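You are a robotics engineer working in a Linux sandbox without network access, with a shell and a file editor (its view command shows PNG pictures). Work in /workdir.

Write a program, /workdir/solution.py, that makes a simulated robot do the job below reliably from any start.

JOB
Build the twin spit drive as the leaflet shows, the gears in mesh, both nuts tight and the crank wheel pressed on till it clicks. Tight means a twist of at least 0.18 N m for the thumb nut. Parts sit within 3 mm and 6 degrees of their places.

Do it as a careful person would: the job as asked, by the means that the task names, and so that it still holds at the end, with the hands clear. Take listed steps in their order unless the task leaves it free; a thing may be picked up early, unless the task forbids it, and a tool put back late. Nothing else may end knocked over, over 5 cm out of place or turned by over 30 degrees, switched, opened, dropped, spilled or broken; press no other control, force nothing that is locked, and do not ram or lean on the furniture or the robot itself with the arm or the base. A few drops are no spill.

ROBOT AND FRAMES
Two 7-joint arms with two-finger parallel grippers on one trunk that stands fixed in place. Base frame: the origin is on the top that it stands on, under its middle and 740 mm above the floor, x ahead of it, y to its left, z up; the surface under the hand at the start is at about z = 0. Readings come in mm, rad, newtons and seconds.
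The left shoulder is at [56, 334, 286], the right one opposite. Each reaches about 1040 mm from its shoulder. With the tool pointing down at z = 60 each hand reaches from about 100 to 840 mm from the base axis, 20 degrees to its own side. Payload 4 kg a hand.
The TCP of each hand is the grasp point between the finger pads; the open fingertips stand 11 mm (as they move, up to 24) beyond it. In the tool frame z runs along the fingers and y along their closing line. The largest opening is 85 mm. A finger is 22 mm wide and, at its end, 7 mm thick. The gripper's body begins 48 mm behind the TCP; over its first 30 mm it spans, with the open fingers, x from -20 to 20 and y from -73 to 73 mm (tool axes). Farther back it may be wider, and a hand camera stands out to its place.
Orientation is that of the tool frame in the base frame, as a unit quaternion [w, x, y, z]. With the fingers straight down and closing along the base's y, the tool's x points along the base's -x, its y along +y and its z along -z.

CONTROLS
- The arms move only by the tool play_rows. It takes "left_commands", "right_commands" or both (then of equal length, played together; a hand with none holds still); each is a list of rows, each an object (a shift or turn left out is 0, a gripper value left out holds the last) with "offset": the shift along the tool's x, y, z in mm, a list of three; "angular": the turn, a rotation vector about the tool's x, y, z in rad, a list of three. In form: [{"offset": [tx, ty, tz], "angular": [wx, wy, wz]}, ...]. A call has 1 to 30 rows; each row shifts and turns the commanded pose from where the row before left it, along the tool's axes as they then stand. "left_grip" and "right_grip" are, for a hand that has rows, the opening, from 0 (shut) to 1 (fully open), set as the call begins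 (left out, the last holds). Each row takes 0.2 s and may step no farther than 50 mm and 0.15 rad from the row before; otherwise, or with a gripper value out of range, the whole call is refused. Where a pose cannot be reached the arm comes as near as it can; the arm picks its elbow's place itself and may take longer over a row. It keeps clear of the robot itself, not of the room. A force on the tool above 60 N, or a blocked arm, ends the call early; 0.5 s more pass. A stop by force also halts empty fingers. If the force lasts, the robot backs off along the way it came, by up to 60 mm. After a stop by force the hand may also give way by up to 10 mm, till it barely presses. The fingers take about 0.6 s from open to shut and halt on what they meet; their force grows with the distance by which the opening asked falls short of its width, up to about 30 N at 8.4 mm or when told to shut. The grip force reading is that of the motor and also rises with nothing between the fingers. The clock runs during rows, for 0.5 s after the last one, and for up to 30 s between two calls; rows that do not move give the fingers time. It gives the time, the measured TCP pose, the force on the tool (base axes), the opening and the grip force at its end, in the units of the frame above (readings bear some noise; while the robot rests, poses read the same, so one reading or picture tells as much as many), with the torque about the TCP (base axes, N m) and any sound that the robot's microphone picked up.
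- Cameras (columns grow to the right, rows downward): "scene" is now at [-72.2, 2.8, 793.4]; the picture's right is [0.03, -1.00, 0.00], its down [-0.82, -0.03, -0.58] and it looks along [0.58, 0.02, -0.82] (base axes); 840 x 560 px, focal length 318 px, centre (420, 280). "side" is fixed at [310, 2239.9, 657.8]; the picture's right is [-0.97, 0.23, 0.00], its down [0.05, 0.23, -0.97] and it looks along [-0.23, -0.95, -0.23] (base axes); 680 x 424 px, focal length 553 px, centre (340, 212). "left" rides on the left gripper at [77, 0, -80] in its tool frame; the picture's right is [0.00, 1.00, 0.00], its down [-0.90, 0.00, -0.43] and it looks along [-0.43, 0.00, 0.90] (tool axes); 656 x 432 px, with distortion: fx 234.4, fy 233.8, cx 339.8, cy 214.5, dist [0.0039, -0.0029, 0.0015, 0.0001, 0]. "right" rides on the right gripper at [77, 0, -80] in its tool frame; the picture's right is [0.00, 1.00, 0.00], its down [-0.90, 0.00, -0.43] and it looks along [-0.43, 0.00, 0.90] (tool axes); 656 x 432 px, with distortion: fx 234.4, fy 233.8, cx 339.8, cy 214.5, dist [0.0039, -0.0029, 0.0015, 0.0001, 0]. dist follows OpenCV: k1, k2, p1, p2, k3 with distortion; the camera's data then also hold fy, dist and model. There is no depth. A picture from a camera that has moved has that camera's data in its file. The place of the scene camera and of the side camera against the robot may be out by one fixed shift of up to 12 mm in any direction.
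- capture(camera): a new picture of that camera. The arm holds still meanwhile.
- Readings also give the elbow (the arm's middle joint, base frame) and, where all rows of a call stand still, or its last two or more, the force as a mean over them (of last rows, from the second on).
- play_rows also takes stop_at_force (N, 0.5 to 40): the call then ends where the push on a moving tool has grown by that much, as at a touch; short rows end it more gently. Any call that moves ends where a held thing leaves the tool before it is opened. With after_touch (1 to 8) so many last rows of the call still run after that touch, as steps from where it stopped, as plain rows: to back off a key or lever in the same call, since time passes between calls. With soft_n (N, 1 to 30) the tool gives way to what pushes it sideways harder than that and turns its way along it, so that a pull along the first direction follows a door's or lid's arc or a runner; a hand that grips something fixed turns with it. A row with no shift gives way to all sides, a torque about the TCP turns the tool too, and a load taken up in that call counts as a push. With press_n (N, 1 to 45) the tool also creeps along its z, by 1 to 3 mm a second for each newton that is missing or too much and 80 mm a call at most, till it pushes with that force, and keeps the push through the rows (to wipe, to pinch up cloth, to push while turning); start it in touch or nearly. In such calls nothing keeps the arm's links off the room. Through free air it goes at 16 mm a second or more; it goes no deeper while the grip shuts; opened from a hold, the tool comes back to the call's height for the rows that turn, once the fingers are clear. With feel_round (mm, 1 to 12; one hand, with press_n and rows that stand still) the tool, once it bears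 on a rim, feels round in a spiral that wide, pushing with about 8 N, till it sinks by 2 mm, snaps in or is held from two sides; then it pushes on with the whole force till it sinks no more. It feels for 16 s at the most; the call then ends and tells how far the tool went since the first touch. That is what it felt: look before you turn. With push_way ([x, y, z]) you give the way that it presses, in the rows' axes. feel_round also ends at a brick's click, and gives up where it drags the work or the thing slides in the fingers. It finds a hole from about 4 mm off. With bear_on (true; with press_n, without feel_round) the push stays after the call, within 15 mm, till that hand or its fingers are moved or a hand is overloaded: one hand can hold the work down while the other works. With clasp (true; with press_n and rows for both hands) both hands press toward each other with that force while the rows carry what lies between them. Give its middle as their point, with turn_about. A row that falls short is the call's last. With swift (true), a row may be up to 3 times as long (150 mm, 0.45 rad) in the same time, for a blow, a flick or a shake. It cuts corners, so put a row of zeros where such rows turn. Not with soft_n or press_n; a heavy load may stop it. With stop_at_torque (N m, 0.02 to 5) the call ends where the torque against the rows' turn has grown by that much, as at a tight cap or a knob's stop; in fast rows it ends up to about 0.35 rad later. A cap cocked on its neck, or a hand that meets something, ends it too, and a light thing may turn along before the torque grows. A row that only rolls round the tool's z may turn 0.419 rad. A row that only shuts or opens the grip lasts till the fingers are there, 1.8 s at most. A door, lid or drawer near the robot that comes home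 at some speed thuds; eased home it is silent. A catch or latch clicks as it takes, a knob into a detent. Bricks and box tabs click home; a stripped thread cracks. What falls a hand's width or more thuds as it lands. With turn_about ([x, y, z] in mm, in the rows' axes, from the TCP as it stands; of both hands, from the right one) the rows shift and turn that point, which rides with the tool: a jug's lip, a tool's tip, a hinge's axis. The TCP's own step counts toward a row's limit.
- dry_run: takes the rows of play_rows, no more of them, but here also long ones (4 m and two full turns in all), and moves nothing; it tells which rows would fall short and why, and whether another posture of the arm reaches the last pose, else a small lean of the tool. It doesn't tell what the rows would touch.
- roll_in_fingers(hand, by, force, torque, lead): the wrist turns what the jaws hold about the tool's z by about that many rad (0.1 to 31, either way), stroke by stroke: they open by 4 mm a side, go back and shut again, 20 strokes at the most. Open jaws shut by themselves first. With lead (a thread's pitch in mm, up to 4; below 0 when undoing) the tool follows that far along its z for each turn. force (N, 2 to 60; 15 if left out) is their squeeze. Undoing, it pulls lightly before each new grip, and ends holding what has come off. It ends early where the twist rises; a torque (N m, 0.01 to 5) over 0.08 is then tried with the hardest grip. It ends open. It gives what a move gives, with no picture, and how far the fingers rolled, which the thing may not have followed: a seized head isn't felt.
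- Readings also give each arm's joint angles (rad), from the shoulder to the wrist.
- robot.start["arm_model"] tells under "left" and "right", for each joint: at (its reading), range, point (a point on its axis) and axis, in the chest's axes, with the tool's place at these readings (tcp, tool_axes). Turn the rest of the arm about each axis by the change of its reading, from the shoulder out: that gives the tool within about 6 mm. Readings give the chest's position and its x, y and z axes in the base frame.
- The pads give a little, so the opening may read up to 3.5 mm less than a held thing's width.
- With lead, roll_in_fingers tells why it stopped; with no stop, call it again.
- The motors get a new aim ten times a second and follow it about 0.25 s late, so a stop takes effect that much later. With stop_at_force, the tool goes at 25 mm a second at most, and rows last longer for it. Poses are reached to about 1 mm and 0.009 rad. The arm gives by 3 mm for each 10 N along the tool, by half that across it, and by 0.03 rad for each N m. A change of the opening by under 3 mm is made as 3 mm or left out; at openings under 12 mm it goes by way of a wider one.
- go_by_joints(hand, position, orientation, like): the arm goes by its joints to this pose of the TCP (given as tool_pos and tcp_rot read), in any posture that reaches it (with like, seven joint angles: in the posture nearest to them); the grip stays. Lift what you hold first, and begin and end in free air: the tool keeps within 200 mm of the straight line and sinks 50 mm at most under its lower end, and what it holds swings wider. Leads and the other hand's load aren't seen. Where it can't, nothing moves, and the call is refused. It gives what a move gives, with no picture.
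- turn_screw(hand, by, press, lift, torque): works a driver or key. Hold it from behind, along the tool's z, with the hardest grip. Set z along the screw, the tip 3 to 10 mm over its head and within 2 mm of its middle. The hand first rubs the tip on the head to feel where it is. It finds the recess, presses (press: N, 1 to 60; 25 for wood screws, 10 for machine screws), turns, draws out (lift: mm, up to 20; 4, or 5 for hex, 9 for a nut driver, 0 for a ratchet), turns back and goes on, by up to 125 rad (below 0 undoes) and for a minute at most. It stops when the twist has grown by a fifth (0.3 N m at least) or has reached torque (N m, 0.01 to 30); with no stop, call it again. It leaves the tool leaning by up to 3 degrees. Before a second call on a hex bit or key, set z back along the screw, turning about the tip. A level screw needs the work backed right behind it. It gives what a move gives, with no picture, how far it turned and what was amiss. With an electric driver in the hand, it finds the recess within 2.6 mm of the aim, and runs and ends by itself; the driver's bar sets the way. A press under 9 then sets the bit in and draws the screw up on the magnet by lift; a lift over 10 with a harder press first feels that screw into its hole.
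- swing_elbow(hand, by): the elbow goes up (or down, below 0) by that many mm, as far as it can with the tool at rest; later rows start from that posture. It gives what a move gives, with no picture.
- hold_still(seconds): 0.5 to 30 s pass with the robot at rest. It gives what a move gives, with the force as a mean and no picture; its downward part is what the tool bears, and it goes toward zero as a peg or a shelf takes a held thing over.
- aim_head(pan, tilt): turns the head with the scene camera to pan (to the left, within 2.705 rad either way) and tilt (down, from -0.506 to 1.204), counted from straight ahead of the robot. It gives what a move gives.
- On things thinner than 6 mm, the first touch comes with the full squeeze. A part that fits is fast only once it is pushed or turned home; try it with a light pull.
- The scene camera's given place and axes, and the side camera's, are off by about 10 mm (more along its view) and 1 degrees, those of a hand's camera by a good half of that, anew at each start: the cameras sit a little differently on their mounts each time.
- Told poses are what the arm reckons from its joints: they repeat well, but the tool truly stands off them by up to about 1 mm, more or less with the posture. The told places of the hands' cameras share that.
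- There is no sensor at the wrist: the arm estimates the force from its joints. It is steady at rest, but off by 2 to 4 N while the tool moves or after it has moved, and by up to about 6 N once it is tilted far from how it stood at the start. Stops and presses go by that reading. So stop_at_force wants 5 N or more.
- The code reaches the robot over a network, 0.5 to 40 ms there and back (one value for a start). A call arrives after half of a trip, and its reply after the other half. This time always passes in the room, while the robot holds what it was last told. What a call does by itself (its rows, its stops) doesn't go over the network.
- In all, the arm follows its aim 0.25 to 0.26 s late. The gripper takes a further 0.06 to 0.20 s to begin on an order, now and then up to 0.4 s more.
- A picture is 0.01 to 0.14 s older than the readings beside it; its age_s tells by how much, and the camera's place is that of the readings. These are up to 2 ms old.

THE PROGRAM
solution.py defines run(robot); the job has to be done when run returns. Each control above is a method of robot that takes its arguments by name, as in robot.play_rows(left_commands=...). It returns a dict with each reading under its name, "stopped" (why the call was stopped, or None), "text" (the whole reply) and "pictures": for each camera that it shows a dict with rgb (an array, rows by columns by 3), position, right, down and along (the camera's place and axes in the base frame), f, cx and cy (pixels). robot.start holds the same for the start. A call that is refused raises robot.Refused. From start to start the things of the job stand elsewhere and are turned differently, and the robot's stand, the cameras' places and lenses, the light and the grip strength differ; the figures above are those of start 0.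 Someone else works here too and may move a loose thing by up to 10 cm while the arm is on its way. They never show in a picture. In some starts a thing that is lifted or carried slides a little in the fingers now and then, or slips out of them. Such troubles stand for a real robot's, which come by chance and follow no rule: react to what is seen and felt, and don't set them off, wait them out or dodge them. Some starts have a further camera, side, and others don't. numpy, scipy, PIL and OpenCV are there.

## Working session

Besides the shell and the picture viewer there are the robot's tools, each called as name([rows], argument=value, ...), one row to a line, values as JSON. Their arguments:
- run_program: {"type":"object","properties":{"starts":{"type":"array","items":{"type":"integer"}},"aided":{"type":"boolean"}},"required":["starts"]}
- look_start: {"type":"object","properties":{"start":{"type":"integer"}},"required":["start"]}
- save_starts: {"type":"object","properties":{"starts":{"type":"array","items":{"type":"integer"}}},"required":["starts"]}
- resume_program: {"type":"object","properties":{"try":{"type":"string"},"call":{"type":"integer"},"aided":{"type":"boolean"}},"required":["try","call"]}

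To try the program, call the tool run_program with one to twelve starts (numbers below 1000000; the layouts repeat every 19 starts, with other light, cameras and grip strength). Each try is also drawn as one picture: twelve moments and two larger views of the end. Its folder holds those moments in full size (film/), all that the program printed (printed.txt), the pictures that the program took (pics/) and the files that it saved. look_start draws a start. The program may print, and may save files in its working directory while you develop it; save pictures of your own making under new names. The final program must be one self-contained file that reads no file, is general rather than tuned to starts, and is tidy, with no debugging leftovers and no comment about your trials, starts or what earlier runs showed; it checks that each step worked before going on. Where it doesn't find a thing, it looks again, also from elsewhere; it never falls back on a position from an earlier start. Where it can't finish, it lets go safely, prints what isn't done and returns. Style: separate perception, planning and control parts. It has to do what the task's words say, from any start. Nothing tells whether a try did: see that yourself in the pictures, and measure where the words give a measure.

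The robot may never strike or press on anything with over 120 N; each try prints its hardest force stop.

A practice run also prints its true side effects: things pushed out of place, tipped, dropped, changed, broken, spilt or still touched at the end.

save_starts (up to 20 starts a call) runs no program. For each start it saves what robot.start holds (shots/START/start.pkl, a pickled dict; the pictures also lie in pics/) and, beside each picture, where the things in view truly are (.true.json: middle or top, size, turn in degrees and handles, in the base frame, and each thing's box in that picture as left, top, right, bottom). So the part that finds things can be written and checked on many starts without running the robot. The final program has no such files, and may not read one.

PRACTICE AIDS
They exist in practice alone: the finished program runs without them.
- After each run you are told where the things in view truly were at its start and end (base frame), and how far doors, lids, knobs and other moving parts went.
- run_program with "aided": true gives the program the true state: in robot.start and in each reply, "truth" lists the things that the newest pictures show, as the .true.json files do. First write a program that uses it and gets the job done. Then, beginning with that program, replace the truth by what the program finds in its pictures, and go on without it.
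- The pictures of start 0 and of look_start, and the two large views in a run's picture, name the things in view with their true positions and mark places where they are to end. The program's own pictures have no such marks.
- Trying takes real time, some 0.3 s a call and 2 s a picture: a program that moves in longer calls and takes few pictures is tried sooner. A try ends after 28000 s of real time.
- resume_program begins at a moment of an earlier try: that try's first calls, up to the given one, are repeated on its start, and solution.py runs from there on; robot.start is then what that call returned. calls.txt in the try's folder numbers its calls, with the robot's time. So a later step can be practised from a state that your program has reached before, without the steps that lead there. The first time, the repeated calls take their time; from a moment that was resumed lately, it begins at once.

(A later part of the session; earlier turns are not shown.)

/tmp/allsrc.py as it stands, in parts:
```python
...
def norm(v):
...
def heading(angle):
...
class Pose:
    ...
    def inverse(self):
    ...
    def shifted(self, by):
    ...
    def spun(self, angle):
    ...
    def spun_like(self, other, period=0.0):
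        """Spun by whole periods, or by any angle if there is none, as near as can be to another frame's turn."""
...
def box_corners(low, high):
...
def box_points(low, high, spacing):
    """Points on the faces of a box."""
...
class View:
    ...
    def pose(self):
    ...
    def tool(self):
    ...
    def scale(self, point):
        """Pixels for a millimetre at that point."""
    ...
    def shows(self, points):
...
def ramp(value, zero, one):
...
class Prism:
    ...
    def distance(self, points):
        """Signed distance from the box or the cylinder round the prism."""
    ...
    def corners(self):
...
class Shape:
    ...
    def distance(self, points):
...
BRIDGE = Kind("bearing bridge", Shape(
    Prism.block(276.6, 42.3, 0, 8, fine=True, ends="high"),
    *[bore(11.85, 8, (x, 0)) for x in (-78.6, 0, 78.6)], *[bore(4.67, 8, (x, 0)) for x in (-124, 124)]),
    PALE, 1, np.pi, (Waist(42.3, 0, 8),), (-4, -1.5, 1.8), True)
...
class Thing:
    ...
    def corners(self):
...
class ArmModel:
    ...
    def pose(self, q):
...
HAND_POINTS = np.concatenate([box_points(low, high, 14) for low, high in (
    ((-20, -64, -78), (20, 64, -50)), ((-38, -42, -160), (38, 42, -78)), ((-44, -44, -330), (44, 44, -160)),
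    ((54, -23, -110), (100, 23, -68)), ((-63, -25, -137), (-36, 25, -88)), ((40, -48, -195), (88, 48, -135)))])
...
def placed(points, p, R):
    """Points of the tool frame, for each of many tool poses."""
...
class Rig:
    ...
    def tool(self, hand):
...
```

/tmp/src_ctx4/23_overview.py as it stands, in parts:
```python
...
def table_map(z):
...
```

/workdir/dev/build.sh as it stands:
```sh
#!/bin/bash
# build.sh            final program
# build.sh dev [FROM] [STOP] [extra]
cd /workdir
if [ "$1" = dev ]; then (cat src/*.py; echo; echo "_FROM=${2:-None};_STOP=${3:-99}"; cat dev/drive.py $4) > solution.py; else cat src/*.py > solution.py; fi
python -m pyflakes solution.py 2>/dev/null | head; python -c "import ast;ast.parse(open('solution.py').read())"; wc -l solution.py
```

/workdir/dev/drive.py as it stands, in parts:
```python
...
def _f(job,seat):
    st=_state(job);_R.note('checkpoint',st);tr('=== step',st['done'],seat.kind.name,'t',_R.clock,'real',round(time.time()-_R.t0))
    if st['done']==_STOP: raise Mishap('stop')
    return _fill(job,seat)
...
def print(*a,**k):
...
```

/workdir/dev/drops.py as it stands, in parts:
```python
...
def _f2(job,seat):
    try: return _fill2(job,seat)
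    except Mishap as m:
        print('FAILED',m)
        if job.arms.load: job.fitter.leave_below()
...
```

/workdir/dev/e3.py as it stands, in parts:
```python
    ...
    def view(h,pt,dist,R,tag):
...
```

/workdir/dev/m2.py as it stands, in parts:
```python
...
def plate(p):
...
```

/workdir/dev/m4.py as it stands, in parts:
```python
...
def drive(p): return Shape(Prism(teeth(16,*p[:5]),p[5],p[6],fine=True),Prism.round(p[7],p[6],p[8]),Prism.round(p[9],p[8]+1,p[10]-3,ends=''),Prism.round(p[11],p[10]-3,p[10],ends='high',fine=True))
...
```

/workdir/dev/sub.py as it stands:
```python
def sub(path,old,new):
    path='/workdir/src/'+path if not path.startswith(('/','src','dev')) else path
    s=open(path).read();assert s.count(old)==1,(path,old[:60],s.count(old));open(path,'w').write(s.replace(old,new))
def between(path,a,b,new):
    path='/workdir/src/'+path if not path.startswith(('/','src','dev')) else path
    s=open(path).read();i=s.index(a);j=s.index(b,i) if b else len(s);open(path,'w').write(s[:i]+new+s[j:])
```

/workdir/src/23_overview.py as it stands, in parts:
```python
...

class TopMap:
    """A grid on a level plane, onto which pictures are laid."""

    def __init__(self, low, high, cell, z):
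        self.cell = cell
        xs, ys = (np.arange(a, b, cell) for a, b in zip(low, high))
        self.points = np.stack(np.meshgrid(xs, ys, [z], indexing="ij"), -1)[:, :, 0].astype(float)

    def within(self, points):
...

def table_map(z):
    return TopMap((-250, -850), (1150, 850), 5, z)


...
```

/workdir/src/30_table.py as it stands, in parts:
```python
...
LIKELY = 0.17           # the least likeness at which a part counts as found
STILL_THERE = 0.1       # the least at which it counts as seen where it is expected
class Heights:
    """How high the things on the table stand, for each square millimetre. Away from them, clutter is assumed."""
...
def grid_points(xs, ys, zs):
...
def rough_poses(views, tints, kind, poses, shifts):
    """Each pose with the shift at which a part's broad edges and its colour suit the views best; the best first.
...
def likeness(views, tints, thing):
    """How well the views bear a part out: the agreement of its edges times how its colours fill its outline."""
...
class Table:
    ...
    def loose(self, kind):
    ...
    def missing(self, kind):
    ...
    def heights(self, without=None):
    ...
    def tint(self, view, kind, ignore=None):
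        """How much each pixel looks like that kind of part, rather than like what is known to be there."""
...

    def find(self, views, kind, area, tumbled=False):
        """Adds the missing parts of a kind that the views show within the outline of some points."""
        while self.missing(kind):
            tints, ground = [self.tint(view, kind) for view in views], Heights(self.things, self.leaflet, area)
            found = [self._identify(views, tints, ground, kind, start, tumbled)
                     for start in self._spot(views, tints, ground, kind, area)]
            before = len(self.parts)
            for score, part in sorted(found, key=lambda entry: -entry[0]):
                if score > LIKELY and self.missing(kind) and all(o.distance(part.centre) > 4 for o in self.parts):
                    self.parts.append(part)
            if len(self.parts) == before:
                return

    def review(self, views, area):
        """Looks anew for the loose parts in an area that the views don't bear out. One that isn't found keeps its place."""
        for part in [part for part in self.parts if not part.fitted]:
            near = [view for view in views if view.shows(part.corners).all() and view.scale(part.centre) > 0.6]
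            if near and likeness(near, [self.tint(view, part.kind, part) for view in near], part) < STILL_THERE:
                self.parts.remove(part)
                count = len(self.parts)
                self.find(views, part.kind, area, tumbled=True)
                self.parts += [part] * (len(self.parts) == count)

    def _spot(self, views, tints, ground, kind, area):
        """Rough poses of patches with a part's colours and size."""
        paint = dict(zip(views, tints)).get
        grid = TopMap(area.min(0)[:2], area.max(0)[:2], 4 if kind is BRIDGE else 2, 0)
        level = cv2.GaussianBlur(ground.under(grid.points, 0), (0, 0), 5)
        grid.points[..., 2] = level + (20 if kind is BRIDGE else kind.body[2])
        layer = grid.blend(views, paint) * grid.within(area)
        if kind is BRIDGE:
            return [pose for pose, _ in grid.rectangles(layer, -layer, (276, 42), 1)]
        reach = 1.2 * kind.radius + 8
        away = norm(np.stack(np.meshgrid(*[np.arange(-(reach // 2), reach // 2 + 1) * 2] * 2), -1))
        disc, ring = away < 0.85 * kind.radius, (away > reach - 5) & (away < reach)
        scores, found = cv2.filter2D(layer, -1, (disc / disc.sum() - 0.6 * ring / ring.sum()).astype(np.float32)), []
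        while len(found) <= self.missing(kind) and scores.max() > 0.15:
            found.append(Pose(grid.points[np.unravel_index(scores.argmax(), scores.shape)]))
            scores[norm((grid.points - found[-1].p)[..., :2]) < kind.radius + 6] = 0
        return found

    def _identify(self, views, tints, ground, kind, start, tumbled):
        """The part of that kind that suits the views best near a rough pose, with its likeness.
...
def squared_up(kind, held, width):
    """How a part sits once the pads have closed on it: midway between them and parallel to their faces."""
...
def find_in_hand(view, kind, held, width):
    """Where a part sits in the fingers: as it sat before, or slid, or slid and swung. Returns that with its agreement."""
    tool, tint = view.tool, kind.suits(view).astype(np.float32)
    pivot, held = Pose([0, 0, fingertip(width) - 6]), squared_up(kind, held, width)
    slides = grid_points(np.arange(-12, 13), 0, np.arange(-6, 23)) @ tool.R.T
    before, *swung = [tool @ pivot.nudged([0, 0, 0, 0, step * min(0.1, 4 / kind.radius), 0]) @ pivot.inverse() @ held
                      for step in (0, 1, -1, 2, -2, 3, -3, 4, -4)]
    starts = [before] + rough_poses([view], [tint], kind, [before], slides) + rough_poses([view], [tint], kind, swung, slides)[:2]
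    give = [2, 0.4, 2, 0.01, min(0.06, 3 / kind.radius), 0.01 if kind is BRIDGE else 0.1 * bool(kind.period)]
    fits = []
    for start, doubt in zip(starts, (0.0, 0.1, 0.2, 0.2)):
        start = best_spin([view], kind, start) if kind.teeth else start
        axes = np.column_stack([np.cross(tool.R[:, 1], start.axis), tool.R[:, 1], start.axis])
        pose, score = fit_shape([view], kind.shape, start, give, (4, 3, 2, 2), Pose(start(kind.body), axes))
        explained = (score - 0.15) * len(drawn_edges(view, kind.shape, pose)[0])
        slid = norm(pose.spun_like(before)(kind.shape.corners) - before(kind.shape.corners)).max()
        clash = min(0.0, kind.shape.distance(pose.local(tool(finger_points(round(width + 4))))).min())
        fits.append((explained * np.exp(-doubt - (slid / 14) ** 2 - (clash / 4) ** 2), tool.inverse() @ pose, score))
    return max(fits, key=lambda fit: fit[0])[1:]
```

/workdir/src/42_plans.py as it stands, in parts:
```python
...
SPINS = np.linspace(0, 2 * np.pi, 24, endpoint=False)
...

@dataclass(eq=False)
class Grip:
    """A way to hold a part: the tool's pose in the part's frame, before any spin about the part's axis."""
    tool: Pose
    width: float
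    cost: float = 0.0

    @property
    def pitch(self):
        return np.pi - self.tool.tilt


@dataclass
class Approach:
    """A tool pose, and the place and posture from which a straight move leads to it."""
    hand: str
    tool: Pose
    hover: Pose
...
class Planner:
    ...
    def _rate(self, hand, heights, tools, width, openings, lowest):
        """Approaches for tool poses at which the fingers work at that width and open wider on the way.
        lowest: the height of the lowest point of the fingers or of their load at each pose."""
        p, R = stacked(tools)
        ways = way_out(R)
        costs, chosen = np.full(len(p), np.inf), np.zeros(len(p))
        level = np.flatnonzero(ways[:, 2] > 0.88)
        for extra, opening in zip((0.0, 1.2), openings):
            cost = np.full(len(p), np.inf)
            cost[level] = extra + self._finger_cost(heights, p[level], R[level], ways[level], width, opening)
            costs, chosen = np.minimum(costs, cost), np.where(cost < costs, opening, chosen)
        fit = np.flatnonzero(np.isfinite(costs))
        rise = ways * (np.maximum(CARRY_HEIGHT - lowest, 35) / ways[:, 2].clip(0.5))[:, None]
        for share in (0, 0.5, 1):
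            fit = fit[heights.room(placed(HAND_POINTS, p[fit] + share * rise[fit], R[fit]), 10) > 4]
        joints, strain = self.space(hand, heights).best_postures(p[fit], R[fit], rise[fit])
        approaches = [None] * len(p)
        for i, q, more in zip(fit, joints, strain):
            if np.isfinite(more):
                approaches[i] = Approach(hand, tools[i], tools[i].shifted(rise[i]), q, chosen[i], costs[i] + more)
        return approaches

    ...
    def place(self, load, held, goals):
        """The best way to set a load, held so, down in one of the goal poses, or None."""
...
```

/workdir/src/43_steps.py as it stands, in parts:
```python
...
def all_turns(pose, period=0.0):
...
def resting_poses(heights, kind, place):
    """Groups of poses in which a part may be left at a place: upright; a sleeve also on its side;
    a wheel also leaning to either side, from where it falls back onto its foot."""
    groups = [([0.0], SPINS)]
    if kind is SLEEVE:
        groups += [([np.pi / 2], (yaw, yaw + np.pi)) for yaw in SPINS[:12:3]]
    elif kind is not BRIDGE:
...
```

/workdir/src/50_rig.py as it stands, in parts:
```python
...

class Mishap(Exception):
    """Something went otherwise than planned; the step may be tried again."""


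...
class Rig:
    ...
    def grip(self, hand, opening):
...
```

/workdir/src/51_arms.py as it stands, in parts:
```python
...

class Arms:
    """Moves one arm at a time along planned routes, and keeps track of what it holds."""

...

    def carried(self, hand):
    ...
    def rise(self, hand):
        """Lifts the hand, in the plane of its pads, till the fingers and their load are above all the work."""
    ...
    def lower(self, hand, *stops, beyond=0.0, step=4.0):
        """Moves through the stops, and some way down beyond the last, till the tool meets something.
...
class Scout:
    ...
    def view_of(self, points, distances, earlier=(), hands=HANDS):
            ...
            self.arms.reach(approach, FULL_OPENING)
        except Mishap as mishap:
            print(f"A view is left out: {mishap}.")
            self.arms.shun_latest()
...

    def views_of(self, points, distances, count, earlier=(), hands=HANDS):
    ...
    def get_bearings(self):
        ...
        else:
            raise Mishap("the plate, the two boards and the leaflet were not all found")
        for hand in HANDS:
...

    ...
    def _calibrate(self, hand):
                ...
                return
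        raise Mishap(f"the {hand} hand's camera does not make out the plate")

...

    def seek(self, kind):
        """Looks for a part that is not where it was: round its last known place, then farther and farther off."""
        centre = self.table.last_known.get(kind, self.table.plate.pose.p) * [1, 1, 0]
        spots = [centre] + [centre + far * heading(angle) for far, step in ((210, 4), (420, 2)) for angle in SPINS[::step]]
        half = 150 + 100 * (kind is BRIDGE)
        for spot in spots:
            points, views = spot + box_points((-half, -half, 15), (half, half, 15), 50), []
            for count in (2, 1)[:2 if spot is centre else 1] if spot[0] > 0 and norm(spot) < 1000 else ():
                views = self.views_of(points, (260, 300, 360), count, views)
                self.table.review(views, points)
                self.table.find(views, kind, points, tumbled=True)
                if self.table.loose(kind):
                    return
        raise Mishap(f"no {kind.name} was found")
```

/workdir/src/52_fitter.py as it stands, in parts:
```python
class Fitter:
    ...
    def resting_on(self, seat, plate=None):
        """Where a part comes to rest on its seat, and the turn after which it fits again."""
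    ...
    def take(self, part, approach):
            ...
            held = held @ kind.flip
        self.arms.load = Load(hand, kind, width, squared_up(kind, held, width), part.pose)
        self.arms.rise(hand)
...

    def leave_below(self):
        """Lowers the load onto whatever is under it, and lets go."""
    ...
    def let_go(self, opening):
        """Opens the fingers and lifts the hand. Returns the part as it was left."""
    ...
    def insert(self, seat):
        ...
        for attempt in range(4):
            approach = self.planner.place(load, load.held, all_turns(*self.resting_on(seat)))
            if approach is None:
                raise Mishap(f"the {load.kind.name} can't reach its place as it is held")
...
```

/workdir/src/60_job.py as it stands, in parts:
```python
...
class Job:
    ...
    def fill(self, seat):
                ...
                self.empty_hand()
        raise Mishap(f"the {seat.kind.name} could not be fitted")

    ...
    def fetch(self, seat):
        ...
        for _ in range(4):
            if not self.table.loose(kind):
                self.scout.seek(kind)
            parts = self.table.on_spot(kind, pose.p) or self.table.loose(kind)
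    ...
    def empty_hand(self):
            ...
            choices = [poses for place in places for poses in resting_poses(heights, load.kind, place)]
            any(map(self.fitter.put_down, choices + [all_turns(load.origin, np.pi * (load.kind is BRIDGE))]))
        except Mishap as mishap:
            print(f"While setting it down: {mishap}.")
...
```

```bash
cd /workdir/dev; export OMP_NUM_THREADS=1 OPENBLAS_NUM_THREADS=1; python - <<'E'
from sub import *
sub('30_table.py','''    slides = grid_points(np.arange(-12, 13), 0, np.arange(-6, 23)) @ tool.R.T
''','''    slides = grid_points(np.arange(-12, 13), 0, np.arange(-3, 4)) @ tool.R.T
''')
sub('30_table.py','''    starts = [before] + rough_poses([view], [tint], kind, [before], slides) + rough_poses([view], [tint], kind, swung, slides)[:2]
''','''    spins = np.arange(3) * kind.period / 3 if kind.teeth else (0,)
    starts = [before]
    for poses, depths in (([before.spun(spin) for spin in spins], (-4, 2, 8, 14, 20)), (swung, (-4, 2, 8))):
        deeper = [pose.shifted(depth * tool.axis) for pose in poses for depth in depths]
        starts += rough_poses([view], [tint], kind, deeper, slides)[:2]
''')
sub('30_table.py','(0.0, 0.1, 0.2, 0.2)','(0.0, 0.1, 0.1, 0.2, 0.2)')
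E
python h2.py 48:54; python h1.py
```

```text
48:54 drive gear from [ 0.107 -0.    38.1  ] run gave [ 2.204  0.549 42.426]
    [-0.164  0.039 38.806] pitch 0 a 0.12 n 215 err [ 0.985  1.454 14.281]
    [ 0.821  0.158 53.993] pitch -1 a 0.58 n 245 err [ 1.169  1.21  -0.911]
    [ 0.728  0.153 54.203] pitch -1 a 0.58 n 245 err [ 1.085  1.325 -1.122]
    [ 2.637  0.118 52.464] pitch -6 a 0.48 n 239 err [1.109 1.341 0.499]
    [ 0.975  0.177 53.499] pitch -1 a 0.58 n 242 err [ 1.359  0.945 -0.414]
013_start25 121 * idler  tool err [ 0.1  0.3 -0.1] tilt 21 26 a 0.41 pitch -19
016_start50 93  idler  tool err [-0.8  1.   3.4] tilt 1 1 a 0.48 pitch -2
017_start38 301 * spacer tool err [ 1.4  1.  -1.6] tilt 94 90 a 0.88 pitch -49
017_start38 371 * spacer tool err [ 1.9  0.1 -0.8] tilt 86 90 a 0.72 pitch 41
017_start38 376  spacer tool err [ 1.3 -0.6  0.2] tilt 0 175 a 0.92 pitch 40
017_start48 199 * idler  tool err [-1.4 -1.1  3.1] tilt 21 22 a 0.51 pitch 1
017_start48 595 * thumb  tool err [-0.1 -0.6  1.3] tilt 9 22 a 0.75 pitch 33
017_start48 597  thumb  tool err [-0.1 -0.7 -0.5] tilt 3 13 a 0.73 pitch 35
017_start48 623  thumb  tool err [ 2.8  0.9 -1.3] tilt 89 88 a 0.55 pitch -58
bearing bridge 40 median [ 0.4 -0.2  0.5  0.2] sd [0.6 0.7 0.5 0.7]
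crank wheel 23 median [0.  0.  0.  0.1] sd [0. 0. 0. 1.]
drive gear 28 median [ 0.3 -0.2  0.6  0.3] sd [0.8 0.5 0.6 0.5]
idler gear 58 median [ 0.   0.1  1.5 -0.3] sd [0.9 0.5 0.9 1. ]
spacer sleeve 82 median [0.4 0.  0.2 0.2] sd [0.7 0.6 0.9 1.1]
spit gear 52 median [ 0.5 -0.2  0.8  0.2] sd [0.8 0.6 0.6 0.4]
thumb nut 62 median [ 0.3 -0.2  0.4 -0.4] sd [0.8 0.7 0.8 2.2]
107
```

```bash
cd /workdir/dev; export OMP_NUM_THREADS=1 OPENBLAS_NUM_THREADS=1; python - <<'E'
from sub import *
sub('43_steps.py','[([np.pi / 2], (yaw, yaw + np.pi)) for yaw in SPINS[:12:3]]','[((np.pi / 2, -np.pi / 2), (yaw, yaw + np.pi)) for yaw in SPINS[:12:3]]')
between('51_arms.py','@dataclass\nclass Load','class Arms','''@dataclass
class Load:
    """A part in the fingers: its pose in the tool's frame, and the approach by which it was taken."""
    kind: Kind
    held: Pose
    pickup: Approach

    @property
    def hand(self):
        return self.pickup.hand

    @property
    def width(self):
        return self.pickup.grip.width


''')
sub('52_fitter.py','Load(hand, kind, width, squared_up(kind, held, width), part.pose)','Load(kind, squared_up(kind, held, width), replace(approach, tool=grip))')
sub('52_fitter.py','''    def leave_below(self):''','''    def put_back(self):
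        """Returns the load the way it came. How it then lies has to be looked for."""
        pickup = self.arms.load.pickup
        self.arms.reach(pickup)
        self.arms.lower(pickup.hand, pickup.tool, step=5)
        self.let_go(pickup.opening)

    def leave_below(self):''')
sub('52_fitter.py','''            approach = self.planner.place(load, load.held, all_turns(*self.resting_on(seat)))
''','''            goals, planned = all_turns(*self.resting_on(seat)), load.pickup.grip.tool.inverse().spun_like(load.held)
            approach = self.planner.place(load, load.held, goals) or self.planner.place(load, planned, goals)
''')
sub('60_job.py','''            any(map(self.fitter.put_down, choices + [all_turns(load.origin, np.pi * (load.kind is BRIDGE))]))
''','''            if not any(map(self.fitter.put_down, choices)):
                self.fitter.put_back()
''')
sub('42_plans.py','''        for share in (0, 0.5, 1):
            fit = fit[heights.room(placed(HAND_POINTS, p[fit] + share * rise[fit], R[fit]), 10) > 4]
''','''        for share in (0, 0.5, 1):
            room = heights.room(placed(HAND_POINTS, p[fit] + share * rise[fit], R[fit]), 10)
            costs[fit] += 1.5 * ramp(room, 14, 4)
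            fit = fit[room > 4]
''')
# seeking
sub('50_rig.py','''class Mishap(Exception):
    """Something went otherwise than planned; the step may be tried again."""
''','''class Failure(Exception):
    """The job can't be finished."""


class Mishap(Exception):
    """Something went otherwise than planned; the step may be tried again."""
''')
between('51_arms.py','    def seek(self, kind):',None,'''    def seek(self, kind):
        """Looks for the parts of a kind that are not where they were: round the last known place, then farther
        and farther off, and then once more between those places."""
        centre = self.table.last_known.get(kind, self.table.plate.pose.p) * [1, 1, 0]
        rings = ((0, 24), (210, 4), (420, 2), (100, 8), (320, 3))
        half = 150 + 100 * (kind is BRIDGE)
        for far, spot in ((far, centre + far * heading(angle)) for far, step in rings for angle in SPINS[::step]):
            points, views = spot + box_points((-half, -half, 15), (half, half, 15), 50), []
            for count in (2, 1)[:1 if far else 2] if spot[0] > -50 and norm(spot) < 1000 else ():
                views = self.views_of(points, (260, 300, 360), count, views)
                self.table.review(views, points)
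                for part in self.table.find(views, kind, points, tumbled=True):
                    self._look_closer(part, views)
                if not self.table.missing(kind):
                    return
        raise Failure(f"the {kind.name} was not found")

    def _look_closer(self, part, views):
        """Finds a part anew with one more view, from near by and from another side."""
        reach = part.kind.radius + 25
        views = self.views_of(part.corners[::4], (170, 210, 260), 1, views)
        self.table.parts.remove(part)
        self.table.find(views, part.kind, box_corners(part.centre - reach, part.centre + reach), tumbled=True)


''')
sub('51_arms.py','raise Mishap("the plate, the two boards','raise Failure("the plate, the two boards')
sub('51_arms.py','''raise Mishap(f"the {hand} hand's camera''','''raise Failure(f"the {hand} hand's camera''')
sub('60_job.py','raise Mishap(f"the {seat.kind.name} could not be fitted")','raise Failure(f"the {seat.kind.name} could not be fitted")')
sub('60_job.py','''            if not self.table.loose(kind):
''','''            if self.table.missing(kind):
''')
sub('60_job.py','''    except Mishap as mishap:
        print(f"Giving up: {mishap}.")''','''    except (Failure, Mishap) as failure:
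        print(f"Giving up: {failure}.")''')
between('30_table.py','    def find(self, views','    def _spot','''    def find(self, views, kind, area, tumbled=False):
        """Adds the missing parts of a kind that the views show within the outline of some points, and returns them."""
        known, before = len(self.parts), None
        while self.missing(kind) and len(self.parts) != before:
            tints, ground = [self.tint(view, kind) for view in views], Heights(self.things, self.leaflet, WHOLE_TABLE)
            found = [self._identify(views, tints, ground, kind, start, tumbled)
                     for start in self._spot(views, tints, ground, kind, area)]
            before = len(self.parts)
            for score, part in sorted(found, key=lambda entry: -entry[0]):
                if score > LIKELY and self.missing(kind) and all(o.distance(part.centre) > 4 for o in self.parts):
                    self.parts.append(part)
        return self.parts[known:]

    def review(self, views, area):
        """Looks anew for the loose parts in an area that the views don't bear out. One that isn't found keeps its place."""
        for part in [part for part in self.parts if not part.fitted]:
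            near = [view for view in views if view.shows(part.corners).all() and view.scale(part.centre) > 0.6]
            if near and likeness(near, [self.tint(view, part.kind, part) for view in near], part) < STILL_THERE:
                self.parts.remove(part)
                if not self.find(views, part.kind, area, tumbled=True):
                    self.parts.append(part)

''')
sub('23_overview.py','''def table_map(z):
    return TopMap((-250, -850), (1150, 850), 5, z)
''','''def table_map(z):
    return TopMap(WHOLE_TABLE.min(0)[:2], WHOLE_TABLE.max(0)[:2], 5, z)
''')
sub('23_overview.py','''class TopMap:''','''WHOLE_TABLE = box_corners((-250, -850, 0), (1150, 850, 0))


class TopMap:''')
sub('/workdir/dev/drops.py','except Mishap as m:','except Failure as m:')
sub('/workdir/dev/drive.py',"raise Mishap('stop')","raise Failure('stop')")
E
grep -n "origin\|Load(" *.py ../src/*.py | grep -v "^allsrc" | head; cat p1.py | head -60; cat f2.py
```

```text
p1.py:36:        b=P.place(Load(a.hand,k,k.width,held,None),held,all_turns(home,per))
../src/10_geometry.py:46:    """A rigid frame: its origin p and its axes as the columns of R."""
../src/52_fitter.py:32:        self.arms.load = Load(kind, squared_up(kind, held, width), replace(approach, tool=grip))
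from logs import *
def models_of(s):
    st=pickle.load(open(f'/workdir/shots/{s}/start.pkl','rb'))
    chest=Pose(st['chest position'],np.array(st['chest axes']).T)
    return st,{h:ArmModel(st['arm_model'][h],chest) for h in HANDS}
def table_of(s):
    pp,lf,bs=pickle.load(open(f'/tmp/sv/b{s}','rb'))
    T=Table();T.plate=Thing(PLATE,pp);T.leaflet=lf;T.boards=[Thing(KINDS[n],p) for n,p in bs]
    T.parts=[Thing(KINDS[n],p) for n,p in pickle.load(open(f'/tmp/sv/p{s}','rb'))];return T
if __name__=='__main__':
  for s in map(int,sys.argv[1:]):
    st,M=models_of(s);T=table_of(s);J={h:np.array(st[h+'_joint angles']) for h in HANDS}
    P=Planner(M,T,J.get);out=[];t0=time.time();tt=0
    def go(h,q,carried):
        global tt
        o=other(h);n=''
        for hh,qq,c in((o,P.rest(o),finger_points(85)[::9]),(h,q,carried)):
            if np.abs(J[hh]-qq).max()<.01: continue
            r=P.route(hh,qq,c,0)
            if r is None: n+='X'
            else:
                n+=str(len(r));tt+=np.abs(np.diff([J[hh]]+r,axis=0)).max(1).sum()/.35
            J[hh]=qq
        return n
    for seat in SEATS:
        k=seat.kind;home,per=home_pose(T,seat,T.plate.pose);home=home.raised(seat.rest)
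        th=T.loose(k)[0];a=P.pick(th,all_turns(home,per if k is BRIDGE else 0))
        for _ in range(2):
            if a is None:
                r,poses=P.restage(th,all_turns(home,per if k is BRIDGE else 0))
                if r: out.append(f'RESTAGE {r.hand[0]}{r.cost:.0f} lean{np.degrees(poses[0].tilt):.0f} '+go(r.hand,r.joints,finger_points(round(r.opening))[::9]));th.pose=Thing(k,poses[0]).righted().pose;a=P.pick(th,all_turns(home,per if k is BRIDGE else 0))
        if a is None: out.append(k.name[:5]+f' NONE({np.degrees(th.pose.tilt):.0f}) free{len(free_places(T,k,th))}');th.fitted=True;th.pose=home;continue
        face=th.pose if (a.tool.inverse()@th.pose).axis@a.grip.tool.R[2]>0 else th.pose@k.flip
        held=a.tool.inverse()@face
        n=go(a.hand,a.joints,finger_points(round(a.opening))[::9]);T.parts.remove(th)
        b=P.place(Load(a.hand,k,k.width,held,None),held,all_turns(home,per))
        if b: n+='/'+go(a.hand,b.joints,np.concatenate([finger_points(round(k.width))[::9],held(k.shape.corners[::5])]))
        th.fitted=True;th.pose=home;T.parts.append(th);x=''
        if k is NUT:
            tools=[Pose(home(Z*(4+fingertip(k.width))),pointing_down(y)) for y in SPINS]
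            c=P.touch(tools,41,th);p,R=stacked(tools);H=T.heights()
            x=f" T{c.hand[0]}{c.cost:.1f} room{H.room(placed(HAND_POINTS,p,R),10).min():.0f}" if c else ' NOTOUCH'
            th.pose=home.raised(-8)
        pi=np.degrees(np.arccos(min(1,-held.R[2,2])));ti=np.degrees(np.pi-a.tool.tilt)
        out.append(f"{k.name[:3]} {a.hand[0]}{a.cost:.0f}"+(f" p{pi:.0f}t{ti:.0f}" if pi+ti>1 else '')+(' '+n if 'X' in n else '')+('' if b else ' NOPLACE')+x)
    print(s,round(time.time()-t0),'s tr',round(tt),'|'.join(out),flush=True)
from logs import *
sel=sys.argv[1:];ims=[]
for d in SURVEYS:
    s=int(d.split('start')[1])
    if sel and str(s) not in sel: continue
    first,V,plate,T=survey(d);t0=time.time()
    for v in V: v.screens=[]
    pp,lf,bs=pickle.load(open(f'/tmp/sv/b{s}','rb'))
    tb=Table();tb.plate=Thing(PLATE,pp);tb.leaflet=lf;tb.boards=[Thing(KINDS[n],p) for n,p in bs]
    B=[v for v in V if v.tag=='board'];out=[]
    for b,W in zip(tb.boards,(B[:3],B[3:])):
        area=b.pose(box_corners((-175,-135,0),(175,135,10)))
        for k in BOARD_PARTS[b.kind]:
            tb.find(W,k,area);o=k.name[:5]+' MISSING'*tb.missing(k)
            for th in tb.loose(k):
                mid=th.pose(Z*k.height/2);t=min([t for t in T if t['name']==k.name],key=lambda t:norm(mid-t['centre']));e=norm(mid-t['centre'])
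                L=likeness(W,[tb.tint(v,k,th) for v in W],th)
                o+=f" {L:.2f}"+(f"(e{e:.1f} {np.degrees(th.pose.tilt):.0f}/{t['tilt']:.0f})" if e>2 or abs(np.degrees(th.pose.tilt)-t['tilt'])>2.5 else '')
            out.append(o)
    pickle.dump([(p.kind.name,p.pose) for p in tb.parts],open(f'/tmp/sv/p{s}','wb'))
    print(s,round(time.time()-t0),' | '.join(out),flush=True)
```

```bash
cd /workdir/dev; export OMP_NUM_THREADS=1 OPENBLAS_NUM_THREADS=1; sed -i 's/Load(a.hand,k,k.width,held,None)/Load(k,held,a)/' p1.py; grep -n "Load(" *.py | grep -v allsrc; mkdir -p /tmp/sv_old; cp /tmp/sv/p[0-9]* /tmp/sv_old/; (python f2.py 0 1 3 5 21 25 26 27 > /tmp/f2a.txt 2>&1; python p1.py 0 1 3 5 21 25 26 27 > /tmp/p1a.txt 2>&1) & (python f2.py 28 29 30 31 32 34 36 37 > /tmp/f2b.txt 2>&1;  python p1.py 28 29 30 31 32 34 36 37 > /tmp/p1b.txt 2>&1); wait; cat /tmp/f2a.txt /tmp/f2b.txt /tmp/p1a.txt /tmp/p1b.txt
```

```text
p1.py:36:        b=P.place(Load(k,held,a),held,all_turns(home,per))
0 13 drive 0.42 | spit  0.45 0.42 | idler 0.46 0.46 | beari 0.60 | crank 0.33 | thumb 0.47(e1.3 12/9) 0.36 | space 0.46 0.22
1 19 drive 0.46 | spit  0.46 0.39(e2.1 0/0) | idler 0.42 0.37 | beari 0.66 | crank 0.39 | thumb 0.52 0.47 | space 0.44 0.32
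3 21 drive 0.40 | spit  0.46 0.43(e2.0 0/0) | idler 0.42 0.41 | beari 0.53 | crank 0.45 | thumb 0.51 0.49 | space 0.34 0.31
5 16 beari 0.65 | crank 0.45(e2.1 0/0) | thumb 0.52 0.51 | space 0.41 0.38 | drive 0.42 | spit  0.47(e2.2 13/14) 0.45(e2.0 0/0) | idler 0.48 0.43
21 23 drive 0.35 | spit  0.42(e2.1 16/16) 0.41(e2.3 16/17) | idler 0.35 0.31(e2.1 0/0) | beari 0.60 | crank 0.42 | thumb 0.59 0.47 | space 0.32 0.31
25 14 drive 0.43 | spit  0.49(e2.5 0/0) 0.47(e2.0 0/0) | idler 0.43 0.42 | beari 0.70 | crank 0.48 | thumb 0.51 0.45 | space 0.57 0.51
26 18 drive 0.43 | spit  0.45(e2.3 0/0) 0.40(e2.2 0/0) | idler 0.36 0.35 | beari 0.55 | crank 0.36 | thumb 0.58 0.40 | space 0.40 0.29
27 22 drive 0.28 | spit  0.30 0.26(e3.9 16/17) | idler 0.26(e2.2 26/29) 0.26 | beari 0.41 | crank 0.31 | thumb 0.35 0.29(e2.3 0/9) | space 0.26 0.20(e2.0 0/0)
28 14 drive 0.51 | spit  0.51 0.45(e2.1 0/0) | idler 0.43 0.43 | beari 0.66 | crank 0.35 | thumb 0.47 0.41 | space 0.39 0.38
29 12 drive 0.49 | spit  0.51(e2.4 0/0) 0.48(e2.2 0/0) | idler 0.46 0.44 | beari 0.77 | crank 0.55 | thumb 0.62 0.59 | space 0.52 0.50
30 14 drive 0.44 | spit  0.45(e2.2 0/0) 0.43(e2.4 0/0) | idler 0.45(e2.1 0/0) 0.41(e2.7 22/22) | beari 0.67 | crank 0.48 | thumb 0.61 0.55 | space 0.49 0.40
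31 22 beari 0.57 | crank 0.30 | thumb 0.46 0.39 | space 0.41 0.36 | drive 0.43(e3.6 0/0) | spit  0.41(e3.7 1/0) 0.40(e2.6 0/0) | idler 0.39(e2.3 0/0) 0.35(e2.5 24/25)
32 21 beari 0.51 | crank 0.38 | thumb 0.54 0.52 | space 0.41 0.38 | drive 0.42 | spit  0.33(e2.3 0/0) 0.31(e2.2 17/17) | idler 0.42 0.37(e2.1 22/21)
34 22 drive 0.40 | spit  0.43(e2.1 0/0) 0.37 | idler 0.42(e2.3 0/0) 0.35 | beari 0.46(e2.1 0/0) | crank 0.32 | thumb 0.44 0.43 | space 0.40 0.37
36 11 drive 0.52 | spit  0.47(e2.1 0/0) 0.45 | idler 0.49 0.46 | beari 0.74(e2.3 0/0) | crank 0.45(e2.7 19/19) | thumb 0.61(e2.5 0/0) 0.43(e3.4 49/48) | space 0.52(e2.5 0/0) 0.51(e2.2 0/0)
37 15 drive 0.49 | spit  0.54 0.54 | idler 0.45 0.44 | beari 0.42(e2.1 0/0) | crank 0.36(e2.1 0/0) | thumb 0.40(e2.3 0/0) 0.30(e2.4 44/43) | space 0.30(e2.2 0/0) 0.26
0 37 s tr 75 dri r2|spi r1|spi r1|idl r3|idl r4 p12t12|spa l4|spa r18 p45t45|bea l4|thu l2 p0t12 Tl0.4 room64|thu l3 Tr1.3 room64|cra l4 p24t1
1 55 s tr 70 dri l2|spi l2|spi l3 p12t12|idl l2|idl l3|spa l6 p12t12|RESTAGE l8 lean90 1|spa l15 p55t35|bea l6 p12t12|thu l6 p24t24 Tl0.5 room64|thu l7 p24t24 Tl1.6 room64|cra l9 p36t36
3 55 s tr 94 dri l3 p12t12|spi l4 p12t4|spi l3 p12t12|idl r5 p0t24|idl l8 p12t12|spa r5 p12t12|spa r3|bea r4|thu r4 p12t12 Tr1.6 room64|thu r5 p12t15 Tr0.6 room64|cra r5 p24t24
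5 42 s tr 93 dri l3 p12t12|spi l6 p36t23|spi l2|idl l3|idl l6 p24t24|spa r8 p24t24|spa r17 p45t45|bea r3|thu r2 Tr0.6 room64|thu r4 p12t12 Tl1.0 room64|cra r3
21 45 s tr 61 dri r2|spi l3 p0t16|spi r3 p0t16|idl r3|idl r3|spa l5 p12t12|spa l3|bea l2|thu l2 Tl0.4 room64|thu l6 p24t7 Tl0.9 room64|cra l2
25 38 s tr 56 dri r2|spi r2|spi r3 p12t12|idl r5 p24t2|idl r3|spa l4|spa l3|bea l2|thu l2 Tl0.4 room64|thu l4 p12t28 Tl0.5 room64|cra l2
26 31 s tr 64 dri r2|spi r2|spi r1|idl r2|idl r2|spa r3|spa r14 p45t45|bea r3|thu r2 Tr0.6 room64|thu l5 p12t12 Tr0.9 room64|cra l2
27 40 s tr 65 dri r2|spi r1|spi r3 p12t4|idl r6 p36t11|idl r3|spa l4|spa l4|bea l4|thu l2 Tl0.3 room64|thu l3 Tl1.0 room64|cra l2
28 41 s tr 82 dri r2|spi r2|spi r2|idl r3|idl r3|spa r5 p24t24|spa l6|bea r5 p12t12|thu r5 p24t24 Tr0.9 room24|thu l7 p36t6 Tr1.6 room64|cra l4
29 41 s tr 73 dri r2|spi l4|spi l1|idl l3|idl l2|spa l14 p45t45|spa l4|bea l3|thu l4 p12t12 Tl0.9 room64|thu l6 p24t13 Tl0.6 room34|cra l5 p24t24
30 55 s tr 83 dri l2|spi l1|spi l1|idl l2|idl l4 p24t2|spa l4|RESTAGE l3 lean90 1|spa r12 p45t45|bea l3|thu l2 Tl0.2 room44|thu l4 p12t12 Tl0.9 room64|cra l3
31 56 s tr 108 dri l2|spi l2|spi l4 p24t24|idl l3|idl l6 p24t9|spa r18 p55t36|spa r6 p12t12|bea r4|RESTAGE r12 lean23 2|thu l2 Tl0.2 room64|thu r6 p12t12 Tl0.8 room64|cra r3
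32 52 s tr 65 dri l4 p12t12|spi l3 p12t12|spi l6 p24t18|idl l3|idl l5 p24t2|spa r5 p12t12|spa r5 p24t24|bea r3|thu r2 Tr0.2 room63|thu r2 Tr0.2 room64|cra r3
34 53 s tr 69 dri r3 p0t2|spi r4|spi r4 p12t3|idl r4|idl r5 p12t12|spa l4|spa l3|bea l3|thu l3 Tl1.7 room64|thu l6 p36t9 Tr1.0 room64|cra l2
36 47 s tr 69 dri l2|spi l1|spi l2|idl l2|idl l2|spa l6 p24t24|spa l4 p12t12|bea l4 p12t12|thu l5 p24t24 Tl1.0 room64|RESTAGE l11 lean23 1|thu l3 Tl0.2 room64|cra l10 p45t29
37 42 s tr 76 dri r2|spi r2|spi r3 p0t16|idl r3|idl r3|spa r5 p24t24|spa r9 p45t45|bea l4|thu l5 p12t12 Tr1.6 room64|thu l6 p24t21 Tl0.8 room64|cra l4
```

```bash
cd /workdir; dev/build.sh dev; cat dev/brief.sh; du -sh runs; df -h /workdir | tail -1
```

```text
2558 solution.py
#!/bin/bash
# one line per step
python - "$@" <<'PY'
import sys,re
for d in sys.argv[1:]:
    print(d);out=''
    for l in open(d+'/trace.txt'):
        n,l=l.rstrip().split(' ',1);l=l.strip();w=l.split()
        if l.startswith('==='): print(out);out=f"{n} {w[3][:5]} t{w[-3].split('.')[0]}:"
        elif l.startswith('calibrate'): out+=' cal '+re.search(r'y\S+ (\S+)',l)[1]
        elif l.startswith('follow'): out+=' '+w[-1]
        elif l.startswith('inhand'):
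            m=re.search(r'\[(.*)\] -> \[(.*)\] pitch (\S+)->(\S+) roll \S+ a(\S+)',l);a,b=[list(map(float,m[i].split())) for i in(1,2)]
            out+=f" h{m[5][1:]}"+(f"({b[0]-a[0]:+.1f},{b[2]-a[2]:+.1f},{float(m[4])-float(m[3]):+.0f})" if max(abs(b[0]-a[0]),abs(b[2]-a[2]),abs(float(m[4])-float(m[3]))/2)>1 else '')
        elif l.startswith('gap'): out+=f' g{w[1]}' if float(w[1])>1.2 else ''
        elif l.startswith('on_post'): m=re.search(r'\[(.*)\] t(\S+) L(\S+)',l);out+=f" P{float(m[1].split()[2]):.1f}/{m[3][1:]}"
        elif l.startswith('plan p') and 'tilt0' not in l: out+=' '+w[1]+('None' if 'None' in l else re.search(r'tilt\d+',l)[0][4:])
        elif 'POOR' in l: out+=' POOR'
        elif l.startswith('. roll'): out+=' R'+re.search(r'rolled: (-?\d+\.\d)',l)[1]+'!'*('asked' in l)
        elif 'press_n' in l: out+=' W'+re.search(r'press_n: (\d+)',l)[1]
        elif l.startswith('PRINT') and 'is on' not in l: out+=f' [{n} {l[6:70]}]'
        elif l.startswith('find') and out[:1].isdigit(): out+=' find'+'-'*('[]' in l)
        if 'heard' in l: out+=' <'+re.search(r"heard: ([^']*)",l)[1]+'>'
    print(out)
PY
2.6G	runs
/dev/vda        252G  5.0G   77G   7% /
```

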